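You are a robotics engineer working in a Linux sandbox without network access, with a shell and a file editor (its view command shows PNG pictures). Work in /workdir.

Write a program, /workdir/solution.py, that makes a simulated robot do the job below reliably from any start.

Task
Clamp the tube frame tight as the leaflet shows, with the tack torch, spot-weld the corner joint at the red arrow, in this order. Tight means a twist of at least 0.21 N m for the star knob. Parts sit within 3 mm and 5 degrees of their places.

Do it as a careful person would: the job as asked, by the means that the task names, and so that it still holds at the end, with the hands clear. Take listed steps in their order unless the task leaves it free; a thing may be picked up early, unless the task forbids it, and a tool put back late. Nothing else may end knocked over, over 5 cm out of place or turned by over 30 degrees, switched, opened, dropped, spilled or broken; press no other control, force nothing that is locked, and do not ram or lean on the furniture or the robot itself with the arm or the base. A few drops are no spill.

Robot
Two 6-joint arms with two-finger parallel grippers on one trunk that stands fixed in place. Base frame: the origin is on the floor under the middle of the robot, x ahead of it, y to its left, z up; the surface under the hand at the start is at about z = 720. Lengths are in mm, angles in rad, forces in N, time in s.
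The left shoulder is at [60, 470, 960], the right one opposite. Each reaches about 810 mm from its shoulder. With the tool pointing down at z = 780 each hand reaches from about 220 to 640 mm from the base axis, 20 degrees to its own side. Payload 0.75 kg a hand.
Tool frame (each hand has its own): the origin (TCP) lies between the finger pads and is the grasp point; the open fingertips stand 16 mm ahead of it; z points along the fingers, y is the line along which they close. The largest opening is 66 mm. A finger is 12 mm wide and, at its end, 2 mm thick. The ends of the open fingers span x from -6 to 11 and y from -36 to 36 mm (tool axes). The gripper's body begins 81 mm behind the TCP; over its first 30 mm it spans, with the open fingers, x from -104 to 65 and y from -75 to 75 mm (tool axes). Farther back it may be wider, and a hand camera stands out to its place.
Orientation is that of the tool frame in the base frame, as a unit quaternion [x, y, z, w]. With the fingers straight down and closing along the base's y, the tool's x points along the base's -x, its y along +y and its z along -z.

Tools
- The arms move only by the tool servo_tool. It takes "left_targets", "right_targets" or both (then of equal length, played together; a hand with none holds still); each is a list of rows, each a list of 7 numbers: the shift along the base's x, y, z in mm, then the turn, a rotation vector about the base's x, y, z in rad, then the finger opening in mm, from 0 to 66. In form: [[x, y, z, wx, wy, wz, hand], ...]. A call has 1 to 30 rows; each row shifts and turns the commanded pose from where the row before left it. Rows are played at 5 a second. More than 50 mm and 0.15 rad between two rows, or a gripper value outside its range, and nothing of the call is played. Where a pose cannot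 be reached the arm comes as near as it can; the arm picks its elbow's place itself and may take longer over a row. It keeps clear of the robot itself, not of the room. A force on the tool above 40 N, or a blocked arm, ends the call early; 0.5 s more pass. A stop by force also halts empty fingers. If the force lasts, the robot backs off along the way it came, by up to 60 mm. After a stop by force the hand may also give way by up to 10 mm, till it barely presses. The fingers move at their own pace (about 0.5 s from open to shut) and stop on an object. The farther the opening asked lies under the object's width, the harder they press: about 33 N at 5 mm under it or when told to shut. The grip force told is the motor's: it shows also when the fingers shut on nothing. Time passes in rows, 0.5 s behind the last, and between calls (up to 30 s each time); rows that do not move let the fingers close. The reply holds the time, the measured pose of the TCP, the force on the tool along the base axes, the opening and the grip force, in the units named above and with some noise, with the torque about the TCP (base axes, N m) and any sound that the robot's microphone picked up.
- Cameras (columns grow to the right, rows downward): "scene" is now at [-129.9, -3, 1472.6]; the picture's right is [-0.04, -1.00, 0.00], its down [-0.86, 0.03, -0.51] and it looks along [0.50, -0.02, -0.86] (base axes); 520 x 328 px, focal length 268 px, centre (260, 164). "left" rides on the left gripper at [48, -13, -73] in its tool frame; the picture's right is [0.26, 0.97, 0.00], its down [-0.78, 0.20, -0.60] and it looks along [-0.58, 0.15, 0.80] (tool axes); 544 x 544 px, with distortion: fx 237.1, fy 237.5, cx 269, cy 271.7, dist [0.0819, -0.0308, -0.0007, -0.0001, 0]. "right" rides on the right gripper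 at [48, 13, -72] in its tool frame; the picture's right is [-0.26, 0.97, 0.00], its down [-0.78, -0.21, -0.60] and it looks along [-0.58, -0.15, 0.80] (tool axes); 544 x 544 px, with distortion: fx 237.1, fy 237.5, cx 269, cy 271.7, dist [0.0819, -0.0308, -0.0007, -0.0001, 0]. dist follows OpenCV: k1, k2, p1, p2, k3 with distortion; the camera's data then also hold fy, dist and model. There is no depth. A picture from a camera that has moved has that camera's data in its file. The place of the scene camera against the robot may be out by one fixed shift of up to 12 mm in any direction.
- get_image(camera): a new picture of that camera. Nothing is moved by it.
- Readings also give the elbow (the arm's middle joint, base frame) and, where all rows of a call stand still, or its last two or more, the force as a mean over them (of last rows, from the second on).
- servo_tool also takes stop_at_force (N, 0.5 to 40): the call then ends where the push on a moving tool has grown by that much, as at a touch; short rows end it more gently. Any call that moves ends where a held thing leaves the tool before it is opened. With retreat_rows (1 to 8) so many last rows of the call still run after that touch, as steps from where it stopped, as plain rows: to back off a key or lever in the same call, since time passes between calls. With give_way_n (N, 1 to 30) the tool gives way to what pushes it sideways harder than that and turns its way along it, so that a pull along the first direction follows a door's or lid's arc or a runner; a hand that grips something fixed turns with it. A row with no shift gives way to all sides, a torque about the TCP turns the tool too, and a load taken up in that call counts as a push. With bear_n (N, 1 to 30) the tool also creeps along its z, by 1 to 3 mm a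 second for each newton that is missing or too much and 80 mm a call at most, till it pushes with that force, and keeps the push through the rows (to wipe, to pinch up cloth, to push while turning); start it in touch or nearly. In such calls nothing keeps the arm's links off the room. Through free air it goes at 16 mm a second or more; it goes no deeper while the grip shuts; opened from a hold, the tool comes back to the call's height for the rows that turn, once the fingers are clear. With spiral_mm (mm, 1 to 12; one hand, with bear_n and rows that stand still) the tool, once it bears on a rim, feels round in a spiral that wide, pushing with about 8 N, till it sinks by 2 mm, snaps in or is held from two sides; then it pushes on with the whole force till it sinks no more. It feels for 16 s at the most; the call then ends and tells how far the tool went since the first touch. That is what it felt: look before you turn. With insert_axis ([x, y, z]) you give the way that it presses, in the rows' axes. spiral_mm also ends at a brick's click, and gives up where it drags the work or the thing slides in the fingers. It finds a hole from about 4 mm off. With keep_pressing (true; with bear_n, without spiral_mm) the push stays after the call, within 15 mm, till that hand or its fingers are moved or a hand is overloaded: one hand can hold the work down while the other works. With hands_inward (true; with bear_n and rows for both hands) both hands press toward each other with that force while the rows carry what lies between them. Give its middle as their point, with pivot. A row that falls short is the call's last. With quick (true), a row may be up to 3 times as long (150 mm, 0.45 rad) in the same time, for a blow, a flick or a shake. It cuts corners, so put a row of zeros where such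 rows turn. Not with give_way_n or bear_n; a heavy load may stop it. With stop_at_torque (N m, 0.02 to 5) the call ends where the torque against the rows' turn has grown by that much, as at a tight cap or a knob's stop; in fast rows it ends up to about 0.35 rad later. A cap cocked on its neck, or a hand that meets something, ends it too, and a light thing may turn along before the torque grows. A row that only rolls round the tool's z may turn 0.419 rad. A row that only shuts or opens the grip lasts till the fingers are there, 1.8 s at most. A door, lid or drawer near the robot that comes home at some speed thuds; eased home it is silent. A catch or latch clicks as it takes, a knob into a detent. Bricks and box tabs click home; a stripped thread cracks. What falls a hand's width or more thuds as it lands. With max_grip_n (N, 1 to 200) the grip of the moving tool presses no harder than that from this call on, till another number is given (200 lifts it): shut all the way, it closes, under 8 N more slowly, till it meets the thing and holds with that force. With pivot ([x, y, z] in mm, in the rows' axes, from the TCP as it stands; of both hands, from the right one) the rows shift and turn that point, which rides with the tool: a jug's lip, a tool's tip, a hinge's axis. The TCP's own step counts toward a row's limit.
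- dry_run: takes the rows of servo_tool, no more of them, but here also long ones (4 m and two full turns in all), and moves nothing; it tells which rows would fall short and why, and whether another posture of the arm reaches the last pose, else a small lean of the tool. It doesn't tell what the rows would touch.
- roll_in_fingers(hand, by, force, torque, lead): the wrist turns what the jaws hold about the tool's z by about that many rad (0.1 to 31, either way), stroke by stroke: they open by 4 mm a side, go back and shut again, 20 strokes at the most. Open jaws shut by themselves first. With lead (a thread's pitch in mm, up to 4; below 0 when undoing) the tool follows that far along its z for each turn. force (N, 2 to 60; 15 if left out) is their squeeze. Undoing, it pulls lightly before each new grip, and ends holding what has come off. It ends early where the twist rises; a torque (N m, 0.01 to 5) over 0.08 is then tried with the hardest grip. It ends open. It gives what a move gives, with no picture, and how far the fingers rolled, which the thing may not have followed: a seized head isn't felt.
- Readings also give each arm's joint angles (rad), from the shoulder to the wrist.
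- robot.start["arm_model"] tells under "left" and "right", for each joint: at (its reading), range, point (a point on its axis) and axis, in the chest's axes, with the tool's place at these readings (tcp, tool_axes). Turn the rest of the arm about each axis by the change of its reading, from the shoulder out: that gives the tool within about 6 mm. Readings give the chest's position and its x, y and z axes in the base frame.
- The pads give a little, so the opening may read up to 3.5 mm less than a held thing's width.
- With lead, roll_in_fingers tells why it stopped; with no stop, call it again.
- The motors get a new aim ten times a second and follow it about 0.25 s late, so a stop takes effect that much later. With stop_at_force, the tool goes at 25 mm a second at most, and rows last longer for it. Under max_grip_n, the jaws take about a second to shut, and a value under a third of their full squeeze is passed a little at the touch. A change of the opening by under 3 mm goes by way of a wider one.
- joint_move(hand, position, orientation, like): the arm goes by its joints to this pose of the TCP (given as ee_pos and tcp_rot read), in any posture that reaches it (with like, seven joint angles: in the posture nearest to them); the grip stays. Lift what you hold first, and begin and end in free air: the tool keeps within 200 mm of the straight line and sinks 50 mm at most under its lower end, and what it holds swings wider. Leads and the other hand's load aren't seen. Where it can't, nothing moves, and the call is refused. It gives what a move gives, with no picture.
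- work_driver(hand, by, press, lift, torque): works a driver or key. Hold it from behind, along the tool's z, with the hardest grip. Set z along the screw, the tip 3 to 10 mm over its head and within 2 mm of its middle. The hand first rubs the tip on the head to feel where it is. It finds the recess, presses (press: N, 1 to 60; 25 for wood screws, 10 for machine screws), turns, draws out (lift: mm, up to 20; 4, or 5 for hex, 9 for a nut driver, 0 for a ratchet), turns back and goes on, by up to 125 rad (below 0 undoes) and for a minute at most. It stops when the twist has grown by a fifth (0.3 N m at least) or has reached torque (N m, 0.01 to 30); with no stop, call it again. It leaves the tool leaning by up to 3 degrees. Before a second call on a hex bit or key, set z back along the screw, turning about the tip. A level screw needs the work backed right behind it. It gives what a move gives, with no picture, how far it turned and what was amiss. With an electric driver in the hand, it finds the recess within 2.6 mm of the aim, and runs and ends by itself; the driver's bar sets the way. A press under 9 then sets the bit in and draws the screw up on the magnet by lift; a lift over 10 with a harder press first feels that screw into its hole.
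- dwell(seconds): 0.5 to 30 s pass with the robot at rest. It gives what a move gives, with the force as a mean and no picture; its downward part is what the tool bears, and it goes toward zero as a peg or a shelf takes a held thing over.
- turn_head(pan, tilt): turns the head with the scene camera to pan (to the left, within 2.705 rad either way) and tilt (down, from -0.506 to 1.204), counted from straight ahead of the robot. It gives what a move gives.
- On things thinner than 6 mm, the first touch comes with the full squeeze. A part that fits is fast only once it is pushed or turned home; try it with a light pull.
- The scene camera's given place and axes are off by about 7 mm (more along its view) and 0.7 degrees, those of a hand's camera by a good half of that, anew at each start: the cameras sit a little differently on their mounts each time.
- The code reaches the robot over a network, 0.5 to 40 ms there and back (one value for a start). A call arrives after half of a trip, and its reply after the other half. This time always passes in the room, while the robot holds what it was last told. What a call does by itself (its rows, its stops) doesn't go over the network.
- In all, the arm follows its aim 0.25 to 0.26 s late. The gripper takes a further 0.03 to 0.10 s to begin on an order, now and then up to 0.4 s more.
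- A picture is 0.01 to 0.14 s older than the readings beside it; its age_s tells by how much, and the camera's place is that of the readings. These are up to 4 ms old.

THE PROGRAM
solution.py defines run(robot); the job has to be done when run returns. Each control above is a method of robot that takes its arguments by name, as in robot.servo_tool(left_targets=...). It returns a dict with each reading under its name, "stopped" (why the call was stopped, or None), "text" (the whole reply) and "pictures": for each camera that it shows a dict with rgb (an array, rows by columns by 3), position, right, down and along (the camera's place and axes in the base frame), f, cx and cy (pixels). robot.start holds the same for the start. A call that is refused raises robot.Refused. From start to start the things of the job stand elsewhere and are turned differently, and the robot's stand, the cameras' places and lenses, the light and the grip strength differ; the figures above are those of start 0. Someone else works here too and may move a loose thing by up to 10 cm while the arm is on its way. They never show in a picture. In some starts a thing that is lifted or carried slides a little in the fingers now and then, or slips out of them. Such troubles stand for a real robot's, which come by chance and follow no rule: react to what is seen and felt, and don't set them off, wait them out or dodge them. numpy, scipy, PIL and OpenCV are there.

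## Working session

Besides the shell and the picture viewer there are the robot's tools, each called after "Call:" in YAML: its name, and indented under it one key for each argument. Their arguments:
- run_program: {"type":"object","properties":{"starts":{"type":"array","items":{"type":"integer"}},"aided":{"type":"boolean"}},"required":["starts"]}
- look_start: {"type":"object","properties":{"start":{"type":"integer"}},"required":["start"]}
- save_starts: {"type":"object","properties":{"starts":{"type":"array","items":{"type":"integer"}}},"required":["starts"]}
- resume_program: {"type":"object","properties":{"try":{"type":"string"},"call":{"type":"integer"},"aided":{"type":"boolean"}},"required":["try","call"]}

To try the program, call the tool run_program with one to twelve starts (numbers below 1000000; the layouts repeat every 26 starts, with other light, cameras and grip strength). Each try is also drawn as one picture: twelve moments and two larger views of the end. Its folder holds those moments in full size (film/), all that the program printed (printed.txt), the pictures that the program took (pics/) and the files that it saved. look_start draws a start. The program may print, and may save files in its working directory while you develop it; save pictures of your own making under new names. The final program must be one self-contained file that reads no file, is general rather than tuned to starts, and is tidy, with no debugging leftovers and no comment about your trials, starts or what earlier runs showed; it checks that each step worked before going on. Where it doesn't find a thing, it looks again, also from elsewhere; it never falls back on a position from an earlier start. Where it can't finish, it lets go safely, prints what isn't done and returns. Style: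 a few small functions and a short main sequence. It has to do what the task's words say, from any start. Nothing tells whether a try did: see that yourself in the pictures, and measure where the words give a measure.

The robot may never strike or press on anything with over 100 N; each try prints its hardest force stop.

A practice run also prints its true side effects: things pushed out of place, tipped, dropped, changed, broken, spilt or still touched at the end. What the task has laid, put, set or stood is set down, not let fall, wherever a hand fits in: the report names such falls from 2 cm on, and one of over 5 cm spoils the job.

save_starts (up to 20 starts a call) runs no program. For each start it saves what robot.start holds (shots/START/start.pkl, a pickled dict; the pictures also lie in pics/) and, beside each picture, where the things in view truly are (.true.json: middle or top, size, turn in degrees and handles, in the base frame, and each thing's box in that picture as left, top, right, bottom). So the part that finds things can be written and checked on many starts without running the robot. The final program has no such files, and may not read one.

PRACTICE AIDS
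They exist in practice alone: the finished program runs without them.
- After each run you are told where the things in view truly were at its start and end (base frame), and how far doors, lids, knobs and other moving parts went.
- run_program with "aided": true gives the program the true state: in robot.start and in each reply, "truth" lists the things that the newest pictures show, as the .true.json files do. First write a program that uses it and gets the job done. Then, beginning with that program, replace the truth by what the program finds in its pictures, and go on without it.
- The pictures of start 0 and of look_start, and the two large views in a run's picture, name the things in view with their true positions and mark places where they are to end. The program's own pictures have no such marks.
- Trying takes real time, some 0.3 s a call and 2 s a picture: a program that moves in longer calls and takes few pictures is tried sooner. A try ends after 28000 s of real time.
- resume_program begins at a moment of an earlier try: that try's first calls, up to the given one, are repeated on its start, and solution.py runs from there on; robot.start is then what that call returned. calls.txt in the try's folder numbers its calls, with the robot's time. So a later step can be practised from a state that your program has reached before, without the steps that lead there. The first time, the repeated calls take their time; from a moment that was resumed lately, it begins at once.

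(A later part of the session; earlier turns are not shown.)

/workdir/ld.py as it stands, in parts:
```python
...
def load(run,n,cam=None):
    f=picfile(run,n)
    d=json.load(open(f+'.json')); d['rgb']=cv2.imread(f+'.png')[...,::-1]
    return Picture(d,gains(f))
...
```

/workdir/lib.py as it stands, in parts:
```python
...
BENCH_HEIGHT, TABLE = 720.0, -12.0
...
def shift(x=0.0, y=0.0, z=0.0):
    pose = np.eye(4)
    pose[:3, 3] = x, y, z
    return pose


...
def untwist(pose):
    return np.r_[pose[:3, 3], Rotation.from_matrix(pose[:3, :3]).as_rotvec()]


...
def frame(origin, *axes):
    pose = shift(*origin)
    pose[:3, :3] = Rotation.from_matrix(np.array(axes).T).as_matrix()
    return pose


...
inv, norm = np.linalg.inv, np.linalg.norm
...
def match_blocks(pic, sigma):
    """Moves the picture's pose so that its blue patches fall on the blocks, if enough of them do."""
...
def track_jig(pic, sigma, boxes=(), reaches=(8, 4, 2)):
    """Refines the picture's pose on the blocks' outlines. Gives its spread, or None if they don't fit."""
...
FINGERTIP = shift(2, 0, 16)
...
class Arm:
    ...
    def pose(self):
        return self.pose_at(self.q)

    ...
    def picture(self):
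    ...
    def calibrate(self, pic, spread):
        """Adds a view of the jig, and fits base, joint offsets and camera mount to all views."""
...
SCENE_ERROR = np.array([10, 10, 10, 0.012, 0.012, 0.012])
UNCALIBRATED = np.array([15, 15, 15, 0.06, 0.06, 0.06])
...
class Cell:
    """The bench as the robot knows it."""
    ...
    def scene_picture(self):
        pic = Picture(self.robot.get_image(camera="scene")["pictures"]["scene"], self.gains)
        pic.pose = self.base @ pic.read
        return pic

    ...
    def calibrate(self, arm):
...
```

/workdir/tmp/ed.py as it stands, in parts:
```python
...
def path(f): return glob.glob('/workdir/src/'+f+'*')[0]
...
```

View /workdir/tmp/a.png

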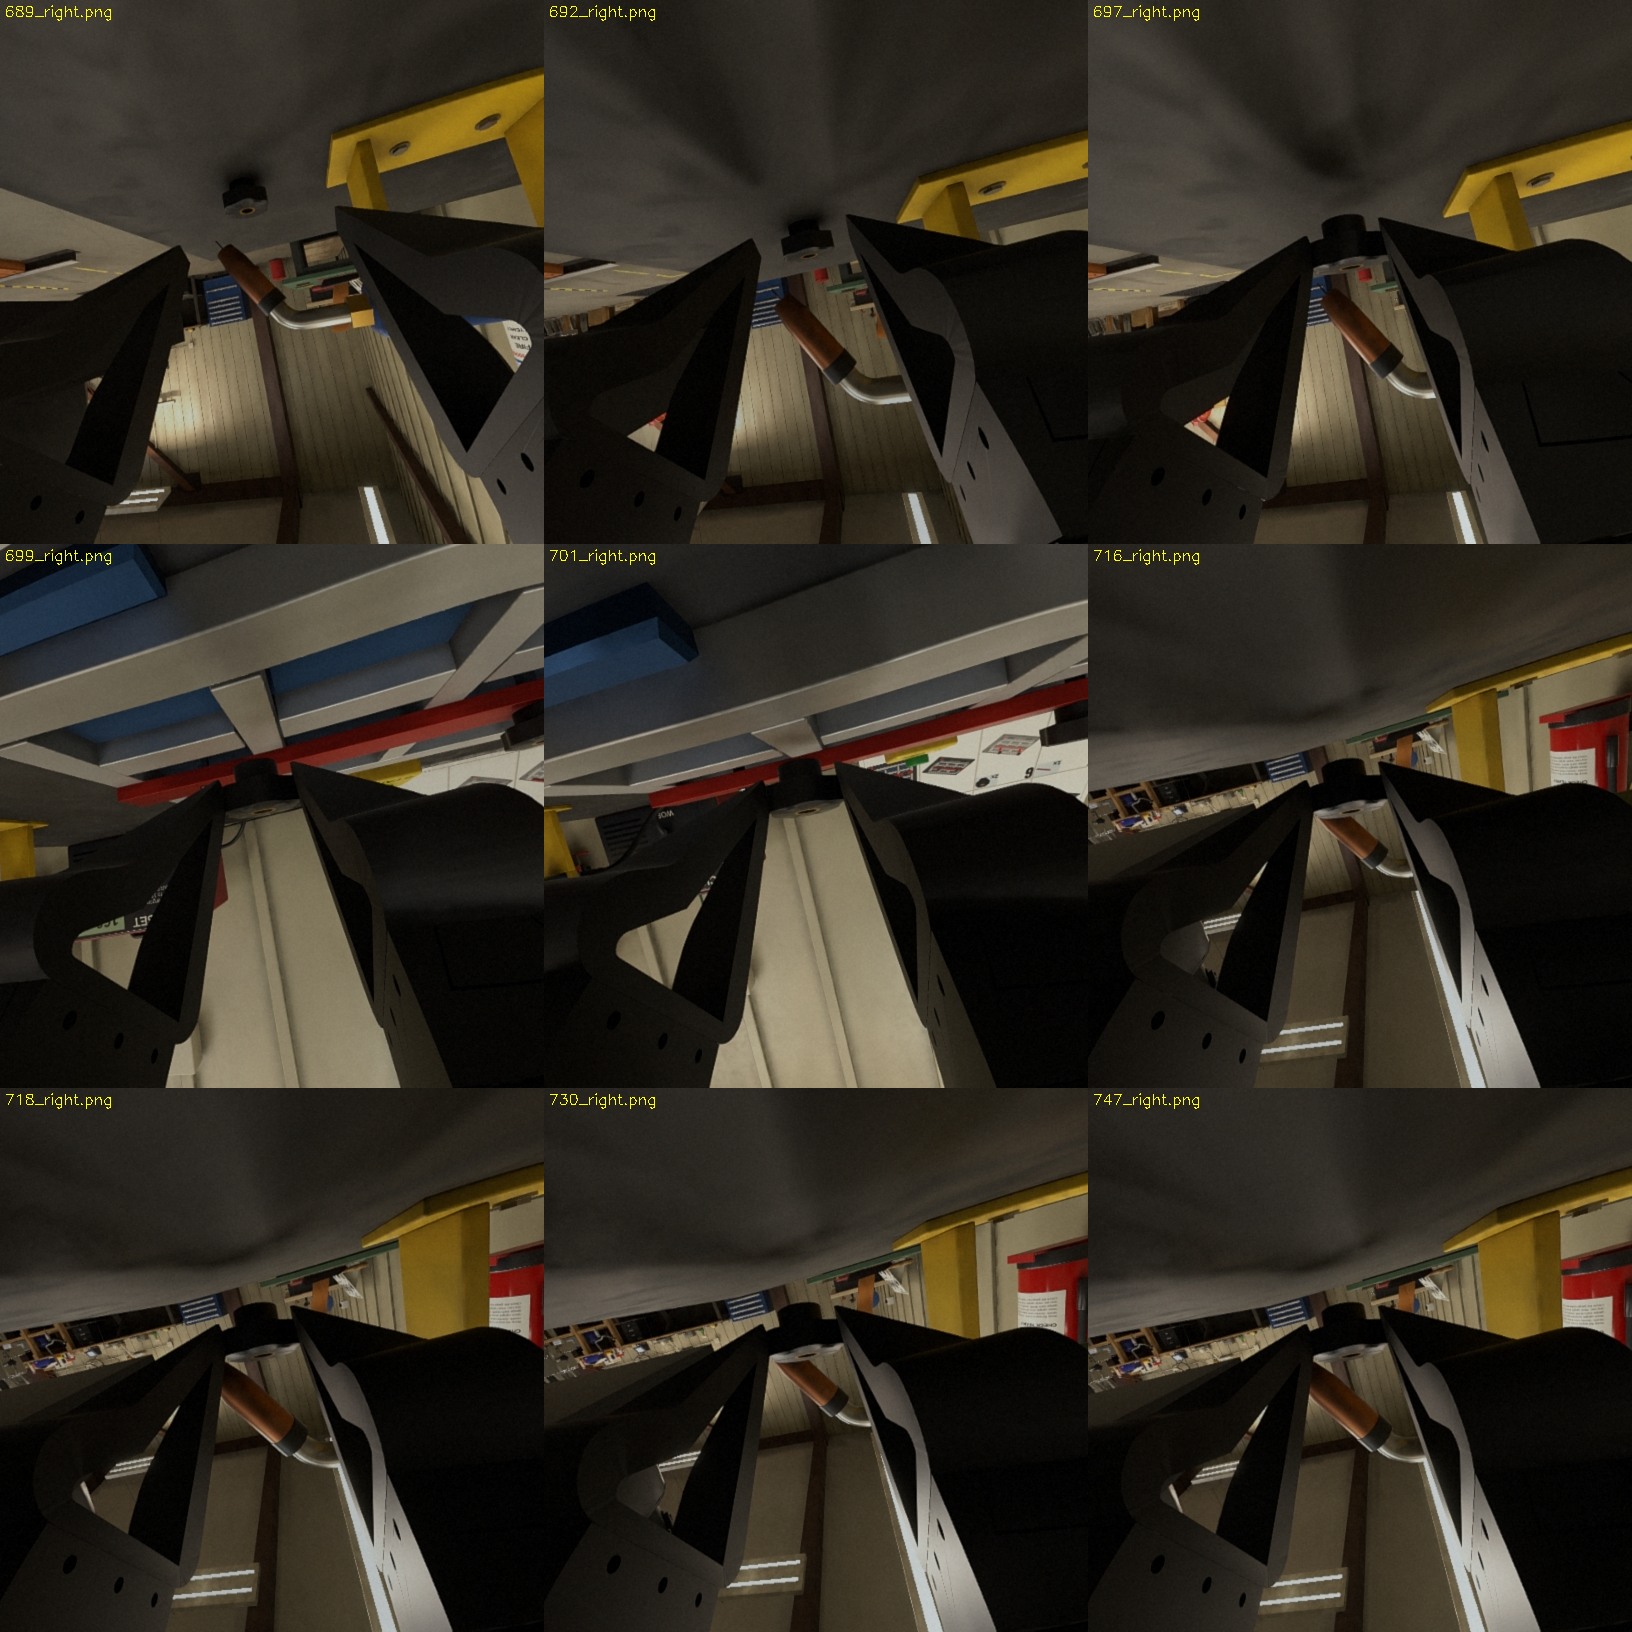

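```bash
cd /workdir; cat > tmp/c312.py <<'E'
import sys; sys.path.insert(0,'/workdir')
from ld import *
import lib
run='/workdir/runs/066_start312/pics/'
start=pickle.load(open('/workdir/shots/312/start.pkl','rb'))
def data(f):
    d=json.load(open(run+f+'.json')); d['rgb']=cv2.imread(run+f+'.png')[...,::-1]; return d
class R:
    def __init__(s): s.start=start; s.q=None
    def get_image(s,camera): return {'pictures':{camera:data(s.q)}}
r=R(); lib.LOG=sys.stdout
cell=Cell(r); cell.base=shift(z=TABLE-BENCH_HEIGHT); r.q='003_scene'; pic=cell.scene_picture()
print(match_blocks(pic,SCENE_ERROR), track_jig(pic,SCENE_ERROR,reaches=(3,2,1.5)) is not None, pic.info)
base=pic.pose@inv(pic.read); print(inv(base)[:3,3])
arm=cell.left; arm.base=arm.fitted_base=arm.rough_base=base; print(arm.gains)
for n in (7,9,12,14,17,19,22,26,29,31):
    r.q='%03d_left'%n; pic=arm.picture(); p0=pic.pose
    m=arm.views or match_blocks(pic,UNCALIBRATED)
    p1=pic.pose
    spread=track_jig(pic,UNCALIBRATED) if m else None
    print(n,bool(m),untwist(inv(p0)@p1)*[1,1,1,57,57,57],getattr(pic,'info',None),untwist(inv(p0)@pic.pose)*[1,1,1,57,57,57])
    if spread is not None: arm.calibrate(pic,spread)
E
python3 tmp/c312.py; python3 - <<'E'
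import json,glob,os,sys,numpy as np
sys.path.insert(0,'/workdir')
from lib import *
right, along = np.array([-0.2564, 0.9666, 0]), np.array([-0.5769, -0.153, 0.8024])
M=frame((48.3, 13, -71.8), right, np.cross(along, right), along)
for n in (689,692,697,699,701,716,718,730,732,745,747):
    d=json.load(open(f'/workdir/runs/066_start323/pics/{n}_right.json'))
    T=frame(*(d[k] for k in ("position","right","down","along")))@inv(M)
    print(n,(T@FINGERTIP)[:3,3]-[415,-10,732],'z axis',T[:3,2],'lean',round(np.degrees(np.arccos(-T[2,2]))))
E
sed -n 636,675p runs/066_start323/calls.txt | tr '\n' ';'
```

```text
True True (652, 581, np.float64(0.86), 0.13)
[470.97 -55.39 718.86]
[0.98 0.99 1.03]
7 False [ 33.32 -13.89 -10.35  -0.01  -2.39   3.18] None [ 33.32 -13.89 -10.35  -0.01  -2.39   3.18]
9 False [-36.32  34.42  18.64  -0.     0.    -0.  ] None [-36.32  34.42  18.64  -0.     0.    -0.  ]
12 False [23.78 -9.21 -2.03 -0.45 -1.92  3.45] None [23.78 -9.21 -2.03 -0.45 -1.92  3.45]
14 False [ 0.  0.  0. -0.  0. -0.] None [ 0.  0.  0. -0.  0. -0.]
17 False [ 111.04 -554.3  -470.81    1.     -2.37    3.03] None [ 111.04 -554.3  -470.81    1.     -2.37    3.03]
19 False [ 0. -0.  0. -0. -0.  0.] None [ 0. -0.  0. -0. -0.  0.]
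22 False [-0.  0.  0.  0.  0. -0.] None [-0.  0.  0.  0.  0. -0.]
26 False [ 220.   -100.65  -76.03   -0.02  -14.42   19.03] None [ 220.   -100.65  -76.03   -0.02  -14.42   19.03]
29 False [-0. -0.  0. -0.  0. -0.] None [-0. -0.  0. -0.  0. -0.]
31 False [0. 0. 0. 0. 0. 0.] None [0. 0. 0. 0. 0. 0.]
689 [ -56.53 -355.16   50.09] z axis [-0.02 -0.73 -0.69] lean 47
692 [ -66.19 -374.4    11.32] z axis [-0.01 -0.73 -0.68] lean 47
697 [ -68.51 -375.65   14.22] z axis [-0.01 -0.73 -0.68] lean 47
699 [-54.97 -57.78  53.12] z axis [ 0.73 -0.03 -0.68] lean 47
701 [-53.12 -55.56  40.39] z axis [ 0.87 -0.02 -0.5 ] lean 60
716 [ -64.39 -367.67   15.3 ] z axis [ 0.   -0.95 -0.32] lean 71
718 [ -66.05 -411.91   15.36] z axis [-0.01 -0.95 -0.32] lean 71
730 [ -66.95 -377.87   16.78] z axis [-0.02 -0.95 -0.31] lean 72
732 [ -64.71 -406.99   13.91] z axis [ 0.   -0.94 -0.33] lean 70
745 [ -66.26 -377.99   16.48] z axis [-0.02 -0.95 -0.32] lean 71
747 [ -64.28 -408.26   14.14] z axis [-0.   -0.94 -0.33] lean 71
636 1086.7 s get_image;637 1088.6 s servo_tool;638 1088.6 s get_image;639 1089.6 s servo_tool;640 1091.0 s servo_tool;641 1091.9 s servo_tool;642 1094.1 s servo_tool;643 1094.1 s get_image;644 1099.4 s servo_tool;645 1099.4 s get_image;646 1101.3 s servo_tool;647 1101.3 s get_image;648 1102.4 s servo_tool;649 1103.7 s servo_tool;650 1105.5 s servo_tool;651 1106.2 s joint_move;652 1107.8 s servo_tool;653 1109.6 s servo_tool;654 1110.4 s joint_move;655 1111.9 s servo_tool;656 1113.7 s servo_tool;657 1114.4 s joint_move;658 1116.1 s servo_tool;659 1117.8 s servo_tool;660 1118.5 s joint_move;661 1123.5 s servo_tool;662 1123.5 s get_image;663 1125.7 s servo_tool;664 1125.7 s get_image;665 1127.8 s servo_tool;666 1129.4 s servo_tool;667 1130.9 s servo_tool;668 1132.3 s servo_tool;669 1134.0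 s servo_tool;670 1135.3 s servo_tool;671 1136.9 s servo_tool;672 1139.0 s servo_tool;673 1140.7 s servo_tool;674 1141.5 s joint_move;675 1143.4 s servo_tool;
```

```bash
cd /workdir && wc -l src/*.py && cat src/a_geometry.py src/b_vision.py
```

```text
  114 src/a_geometry.py
  222 src/b_vision.py
  312 src/c_parts.py
  284 src/d_arm.py
  203 src/e_plan.py
  415 src/f_cell.py
   83 src/g_fit.py
  107 src/h_knob.py
  127 src/i_torch.py
   65 src/z_main.py
 1932 total
"""Builds the tube frame in its jig, clamps it and tacks the marked corner.

Lengths are in mm. The world frame is the jig's: its origin is the middle of the
plate's top, x points away from the robot, y to the left and z up. Each arm is
calibrated against the jig's blue blocks through its own hand camera.
"""
import itertools

import cv2
import numpy as np
from scipy.optimize import least_squares
from scipy.spatial.transform import Rotation

BENCH_HEIGHT, TABLE = 720.0, -12.0
DEG = np.pi / 180
DOWN = np.diag([-1.0, 1.0, -1.0, 1.0])


def log(*a):  #DBG
    print(CELL.robot.stamp() if CELL else "", *a, file=LOG, flush=True)  #DBG
CELL, LOG = None, None  #DBG
np.set_printoptions(precision=2, suppress=True, linewidth=200)  #DBG
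class Failed(Exception):
    """A step that could not be done."""


class Again(Failed):
    """Something is not as expected: look, and try the step again."""


# ---------------------------------------------------------------- poses

def shift(x=0.0, y=0.0, z=0.0):
    pose = np.eye(4)
    pose[:3, 3] = x, y, z
    return pose


def twist(v):
    """Pose of a shift v[:3] and a rotation vector v[3:]; also of a stack of them."""
    v = np.array(v, float)
    pose = np.zeros(v.shape[:-1] + (4, 4))
    pose[..., :3, :3] = Rotation.from_rotvec(v[..., 3:]).as_matrix()
    pose[..., :3, 3] = v[..., :3]
    pose[..., 3, 3] = 1
    return pose


def untwist(pose):
    return np.r_[pose[:3, 3], Rotation.from_matrix(pose[:3, :3]).as_rotvec()]


def turn(axis, angle):
    pose, i, j = np.eye(4), (axis + 1) % 3, (axis + 2) % 3
    pose[i, i] = pose[j, j] = np.cos(angle)
    pose[j, i], pose[i, j] = np.sin(angle), -np.sin(angle)
    return pose


def rx(angle):
    return turn(0, angle)


def ry(angle):
    return turn(1, angle)


def rz(angle):
    return turn(2, angle)


def flat(x, y, z, yaw=0.0):
    return shift(x, y, z) @ rz(yaw)


def frame(origin, *axes):
    pose = shift(*origin)
    pose[:3, :3] = Rotation.from_matrix(np.array(axes).T).as_matrix()
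    return pose


def apply(pose, points):
    """Points carried by a pose; a stack of poses gives a stack of point sets."""
    moved = np.asarray(points, float) @ np.swapaxes(pose[..., :3, :3], -1, -2)
    return moved + (pose[:3, 3] if pose.ndim == 2 else pose[:, None, :3, 3])


def yaw_of(pose):
    return np.arctan2(pose[1, 0], pose[0, 0])


def wrap(angle, period=2 * np.pi):
    return (angle + period / 2) % period - period / 2


def circle(count):
    angles = np.arange(count) * 2 * np.pi / count
    return np.stack([np.cos(angles), np.sin(angles)], 1)


def grid(*axes):
    return np.stack(np.meshgrid(*axes, indexing="ij"), -1).reshape(-1, len(axes)).astype(float)


def span(x0, x1, y0, y1, z0, z1):
    """The box between these bounds: its pose and half size."""
    return shift((x0 + x1) / 2, (y0 + y1) / 2, (z0 + z1) / 2), np.array([x1 - x0, y1 - y0, z1 - z0]) / 2


def carried(pose, boxes):
    return [(pose @ inner, half) for inner, half in boxes]


inv, norm = np.linalg.inv, np.linalg.norm


# ---------------------------------------------------------------- pictures

BENCH_TINT = np.array([1.11, 1.0, 0.885])


def white_balance(data):
    """The gains that take a camera's colour cast off the dark bench in the middle of its picture."""
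    rgb = cv2.blur(data["rgb"].astype(np.float32), (5, 5))[90:-70, 90:-90].reshape(-1, 3) + 0.1
    dark = rgb[abs(rgb.mean(1) - 68) < 43]
    return BENCH_TINT / np.median(dark / dark.mean(1, keepdims=True), 0)


class Picture:
    """A picture with its lens. `read` is the camera's pose as the robot reads it,
    `pose` the best estimate of it in the world, `hidden` what the fingers cover."""

    def __init__(self, data, gains):
        self.rgb = (data["rgb"] * gains).astype(np.float32)
        self.grey = self.rgb.mean(2)
        self.read = frame(*(data[key] for key in ("position", "right", "down", "along")))
        self.focal = np.array([data["f"], data.get("fy", data["f"])])
        self.centre = np.array([data["cx"], data["cy"]])
        self.lens = data.get("dist", np.zeros(5))
        self.pose = self.read
        self.hidden = np.zeros(self.grey.shape, np.float32)

    def distort(self, xy):
        k1, k2, p1, p2, k3 = self.lens
        x, y = xy[..., 0], xy[..., 1]
        r2 = np.minimum(x * x + y * y, 3.0)
        gain = 1 + r2 * (k1 + r2 * (k2 + r2 * k3))
        return np.stack([x * gain + 2 * p1 * x * y + p2 * (r2 + 2 * x * x),
                         y * gain + p1 * (r2 + 2 * y * y) + 2 * p2 * x * y], -1)

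    def pixels(self, points):
        """Pixels of points given in the camera's frame."""
        xy = np.clip(points[..., :2] / np.maximum(points[..., 2:], 0.1), -4, 4)
        return self.distort(xy) * self.focal + self.centre

    def project(self, points):
        return self.pixels(apply(inv(self.pose), points))

    def rays(self, pixels):
        """World directions in which pixels look."""
        xy = seen = (np.asarray(pixels, float) - self.centre) / self.focal
        for _ in range(10):
            xy = xy + seen - self.distort(xy)
        rays = np.concatenate([xy, np.ones_like(xy[..., :1])], -1) @ self.pose[:3, :3].T
        return rays / norm(rays, axis=-1, keepdims=True)

    def on_plane(self, pixels, z):
        rays = self.rays(pixels)
        return self.pose[:3, 3] + rays * (z - self.pose[2, 3]) / np.minimum(rays[..., 2:], -1e-3)

    def shows(self, pixels):
        return sample(self.hidden, pixels, outside=1.0) < 0.01

    def blueness(self):
        red, _, blue = cv2.split(cv2.GaussianBlur(self.rgb, (0, 0), 0.6))
        return (blue - red) / (blue + red + 12)


def sample(image, pixels, outside=0.0):
    """Values of an image at any array of pixels."""
    at = np.asarray(pixels, np.float32).reshape(-1, 2)
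    padded = np.resize(at, (len(at) // 1000 + 1, 1000, 2)) if len(at) else np.zeros((1, 1, 2), np.float32)
    values = cv2.remap(image, padded, None, cv2.INTER_LINEAR, borderValue=(outside,) * 3)
    return values.reshape(-1, *image.shape[2:])[:len(at)].reshape(np.shape(pixels)[:-1] + image.shape[2:])


def blobs(mask, least):
    """Pixel coordinates of each connected patch of at least that many pixels."""
    count, labels, stats, _ = cv2.connectedComponentsWithStats(mask.astype(np.uint8), connectivity=4)
    return [np.argwhere(labels == i)[:, ::-1] for i in range(1, count) if stats[i, cv2.CC_STAT_AREA] >= least]


def outline(corners, spacing, margin=1.5):
    """Samples along a level, counter-clockwise polygon: point, direction, outward normal."""
    corners, rows = np.array(corners, float), []
    for a, b in zip(corners, np.roll(corners, -1, 0)):
        length = norm(b - a)
        along = (b - a) / length
        for s in np.linspace(margin, length - margin, max(int(length / spacing) + 1, 8 if length > 18 else 3)):
            rows.append([a + s * along, along, np.cross(along, [0, 0, 1])])
    return np.array(rows)


def rectangle(x0, x1, y0, y1, z):
    return [(x0, y0, z), (x1, y0, z), (x1, y1, z), (x0, y1, z)]


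def edge_pixels(pic, view, edges):
    """Pixels and outward pixel normals of edge samples; `view` is their frame seen from the camera."""
    at = pic.pixels(apply(view, edges[:, 0]))
    along = pic.pixels(apply(view, edges[:, 0] + 0.1 * edges[:, 1])) - at
    out = pic.pixels(apply(view, edges[:, 0] + 0.1 * edges[:, 2])) - at
    normal = along[..., ::-1] * [1, -1] / (norm(along, axis=-1, keepdims=True) + 1e-9)
    return at, normal * np.sign((normal * out).sum(-1, keepdims=True))


def find_steps(field, at, normal, reach):
    """Place and height of the field's best rise within `reach` pixels along each normal."""
    offsets = np.arange(-reach - 1, reach + 1.01, 0.25)
    profile = sample(field, at[:, None] + offsets[:, None] * normal[:, None])
    rise, offsets = profile[:, 6:] - profile[:, :-6], offsets[3:-3]
    best = np.argmax((rise * (1 - 0.4 * (offsets / reach) ** 2))[:, 1:-1], 1) + 1
    near = abs(np.arange(len(offsets)) - best[:, None]) <= 6
    height = (rise * near).max(1)
    weight = np.maximum(rise - 0.6 * height[:, None], 0) * near + 1e-9 * near
    return at + ((weight * offsets).sum(1) / weight.sum(1))[:, None] * normal, height


def solve(errors, x, sigma, scale):
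    """Robust least squares with a prior of zero +- sigma; gives the solution and its spread."""
    for _ in range(5):
        error = errors(x)
        slope = np.stack([(errors(x + 0.001 * step) - error) / 0.001 for step in np.diag(sigma)], 1)
        weighted = slope.T / (scale ** 2 + error ** 2) / 4
        spread = inv(weighted @ slope + np.eye(len(x)))
        x = x - sigma * (spread @ (weighted @ error + x / sigma))
    return x, spread * np.outer(sigma, sigma)


def behind(eye, points, boxes):
    """Which points are covered from `eye` by one of the boxes (pose, half size)."""
    covered = np.zeros(len(points), bool)
    for pose, half in boxes:
        start = apply(inv(pose), eye)
        ray = apply(inv(pose), points) - start + 1e-9
        a, b = (-half - start) / ray, (half - start) / ray
        enter, leave = np.minimum(a, b).max(1), np.maximum(a, b).min(1)
        covered |= (enter < leave) & (leave > 0) & (enter < 1 - 2.5 / norm(ray, axis=1))
    return covered


# ---------------------------------------------------------------- the jig

BLOCK_TOP, BLOCK_WALL, CHAMFER = 7.8, 5.5, 2.3
BLOCKS = [(x0, x1, y - 39.65, y + 39.65)
          for x0, x1 in ((-79.65, -45.35), (-24.65, 24.65), (45.35, 79.65)) for y in (-100, 0, 100)]
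BLOCKS += [(*sorted((sx * x0, sx * x1)), *sorted((sy * y0, sy * y1))) for sx in (-1, 1) for sy in (-1, 1)
           for x0, x1, y0, y1 in ((100.35, 113.45, 60.4, 119.6), (60.3, 99.6, 160.35, 173.5))]
BLOCK_CENTRES = np.array([((x0 + x1) / 2, (y0 + y1) / 2, BLOCK_WALL) for x0, x1, y0, y1 in BLOCKS])
BLOCK_AREAS = np.array([(x1 - x0 + 3) * (y1 - y0 + 3) for x0, x1, y0, y1 in BLOCKS])


def block_edges():
    """Samples on the blocks' level edges: point, direction, and the normals of both faces."""
    up, rows = np.array([0, 0, 1.0]), []
    for x0, x1, y0, y1 in BLOCKS:
        for z, inset, faces in ((0, 0, (-9, 0)), (BLOCK_WALL, 0, (0, 1)), (BLOCK_TOP, CHAMFER, (1, 9))):
            for point, along, out in outline(rectangle(x0 + inset, x1 - inset, y0 + inset, y1 - inset, z), 5, 2.5):
                a, b = (np.sign(k) * up if abs(k) > 1 else out + k * up for k in faces)
                rows.append([point, along, a + b, a, b])
    return np.array(rows)


BLOCK_EDGES = block_edges()


def match_blocks(pic, sigma):
    """Moves the picture's pose so that its blue patches fall on the blocks, if enough of them do."""
    patches = [p for p in blobs(pic.blueness() > 0.12, 12) if pic.shows(p + [[[3, 3]], [[-3, -3]]]).all()]
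    shapes = [cv2.minAreaRect(pic.on_plane(p, BLOCK_WALL)[:, :2].astype(np.float32)) for p in patches]
    if len(shapes) < 6:
        return False
    centres, areas = np.array([(*s[0], BLOCK_WALL) for s in shapes]), np.array([np.prod(s[1]) + 1 for s in shapes])
    alike = abs(np.log(areas[:, None] / BLOCK_AREAS)) < 0.75
    pixels = pic.project(centres)

    def pairs(points, limit):
        gaps = np.where(alike, norm(points[:, None] - BLOCK_CENTRES, axis=2), 1e3)
        return gaps.argmin(1), np.maximum(1 - (gaps.min(1) / limit) ** 2, 0)

    guesses = [shift(*BLOCK_CENTRES[j]) @ rz(yaw) @ shift(*-centres[i])
               for i, j in np.argwhere(alike) for yaw in np.arange(-24, 25, 4) * DEG]
    if not guesses:
        return False
    pic.pose = max(guesses, key=lambda guess: pairs(apply(guess, centres), 24)[1].sum()) @ pic.pose
    for limit in (24, 15, 10):
        block, good = pairs(pic.on_plane(pixels, BLOCK_WALL), limit)
        if (good > 0).sum() < 6:
            return False
        points, targets, start = BLOCK_CENTRES[block[good > 0]], pixels[good > 0], pic.pose
        x, _ = solve(lambda x: (pic.pixels(apply(inv(start @ twist(x)), points)) - targets).ravel(),
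                     np.zeros(6), sigma, 1.0)
        pic.pose = start @ twist(x)
    return True


def track_jig(pic, sigma, boxes=(), reaches=(8, 4, 2)):
    """Refines the picture's pose on the blocks' outlines. Gives its spread, or None if they don't fit."""
    start, x, blue = pic.pose, np.zeros(6), pic.blueness()
    if (blue > 0.15).sum() < 100:
        return None
    field = pic.rgb[..., 0] - pic.rgb[..., 2] * np.median((pic.rgb[..., 0] / (pic.rgb[..., 2] + 1))[blue > 0.15])
    eye = start[:3, 3]
    facing = np.einsum("nfk,nk->nf", BLOCK_EDGES[:, 3:], eye - BLOCK_EDGES[:, 0]) > 0
    edges = BLOCK_EDGES[facing[:, 0] != facing[:, 1]]
    blocks = [(shift(*c[:2], 0), np.array([(x1 - x0) / 2 - 1, (y1 - y0) / 2 - 1, BLOCK_WALL + 1]))
              for c, (x0, x1, y0, y1) in zip(BLOCK_CENTRES, BLOCKS)]
    edges = edges[~behind(eye, edges[:, 0], [*((pose, half + 1) for pose, half in boxes), *blocks])]
    for reach in reaches:
        at, normal = edge_pixels(pic, inv(start @ twist(x)), edges)
        found, height = find_steps(field, at, normal, reach)
        shown = pic.shows(at + 3 * normal) & pic.shows(at - 3 * normal)
        use = shown & (height > 5) & (sample(blue, found - 2 * normal) > 0.1) & (sample(blue, found + 2 * normal) < 0.06)
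        if use.sum() < 30:
            return None

        def errors(x):
            return ((pic.pixels(apply(inv(start @ twist(x)), edges[use, 0])) - found[use]) * normal[use]).sum(1)

        x, spread = solve(errors, x, sigma, reach / 6)
    share = (abs(errors(x)) < 0.7).sum() / shown.sum()
    pic.info = (int(shown.sum()), int(use.sum()), round(share, 2), round(float(np.median(abs(errors(x)))), 2))  #DBG
    if share < 0.35:
        return None
    pic.pose = start @ twist(x)
    return spread
```

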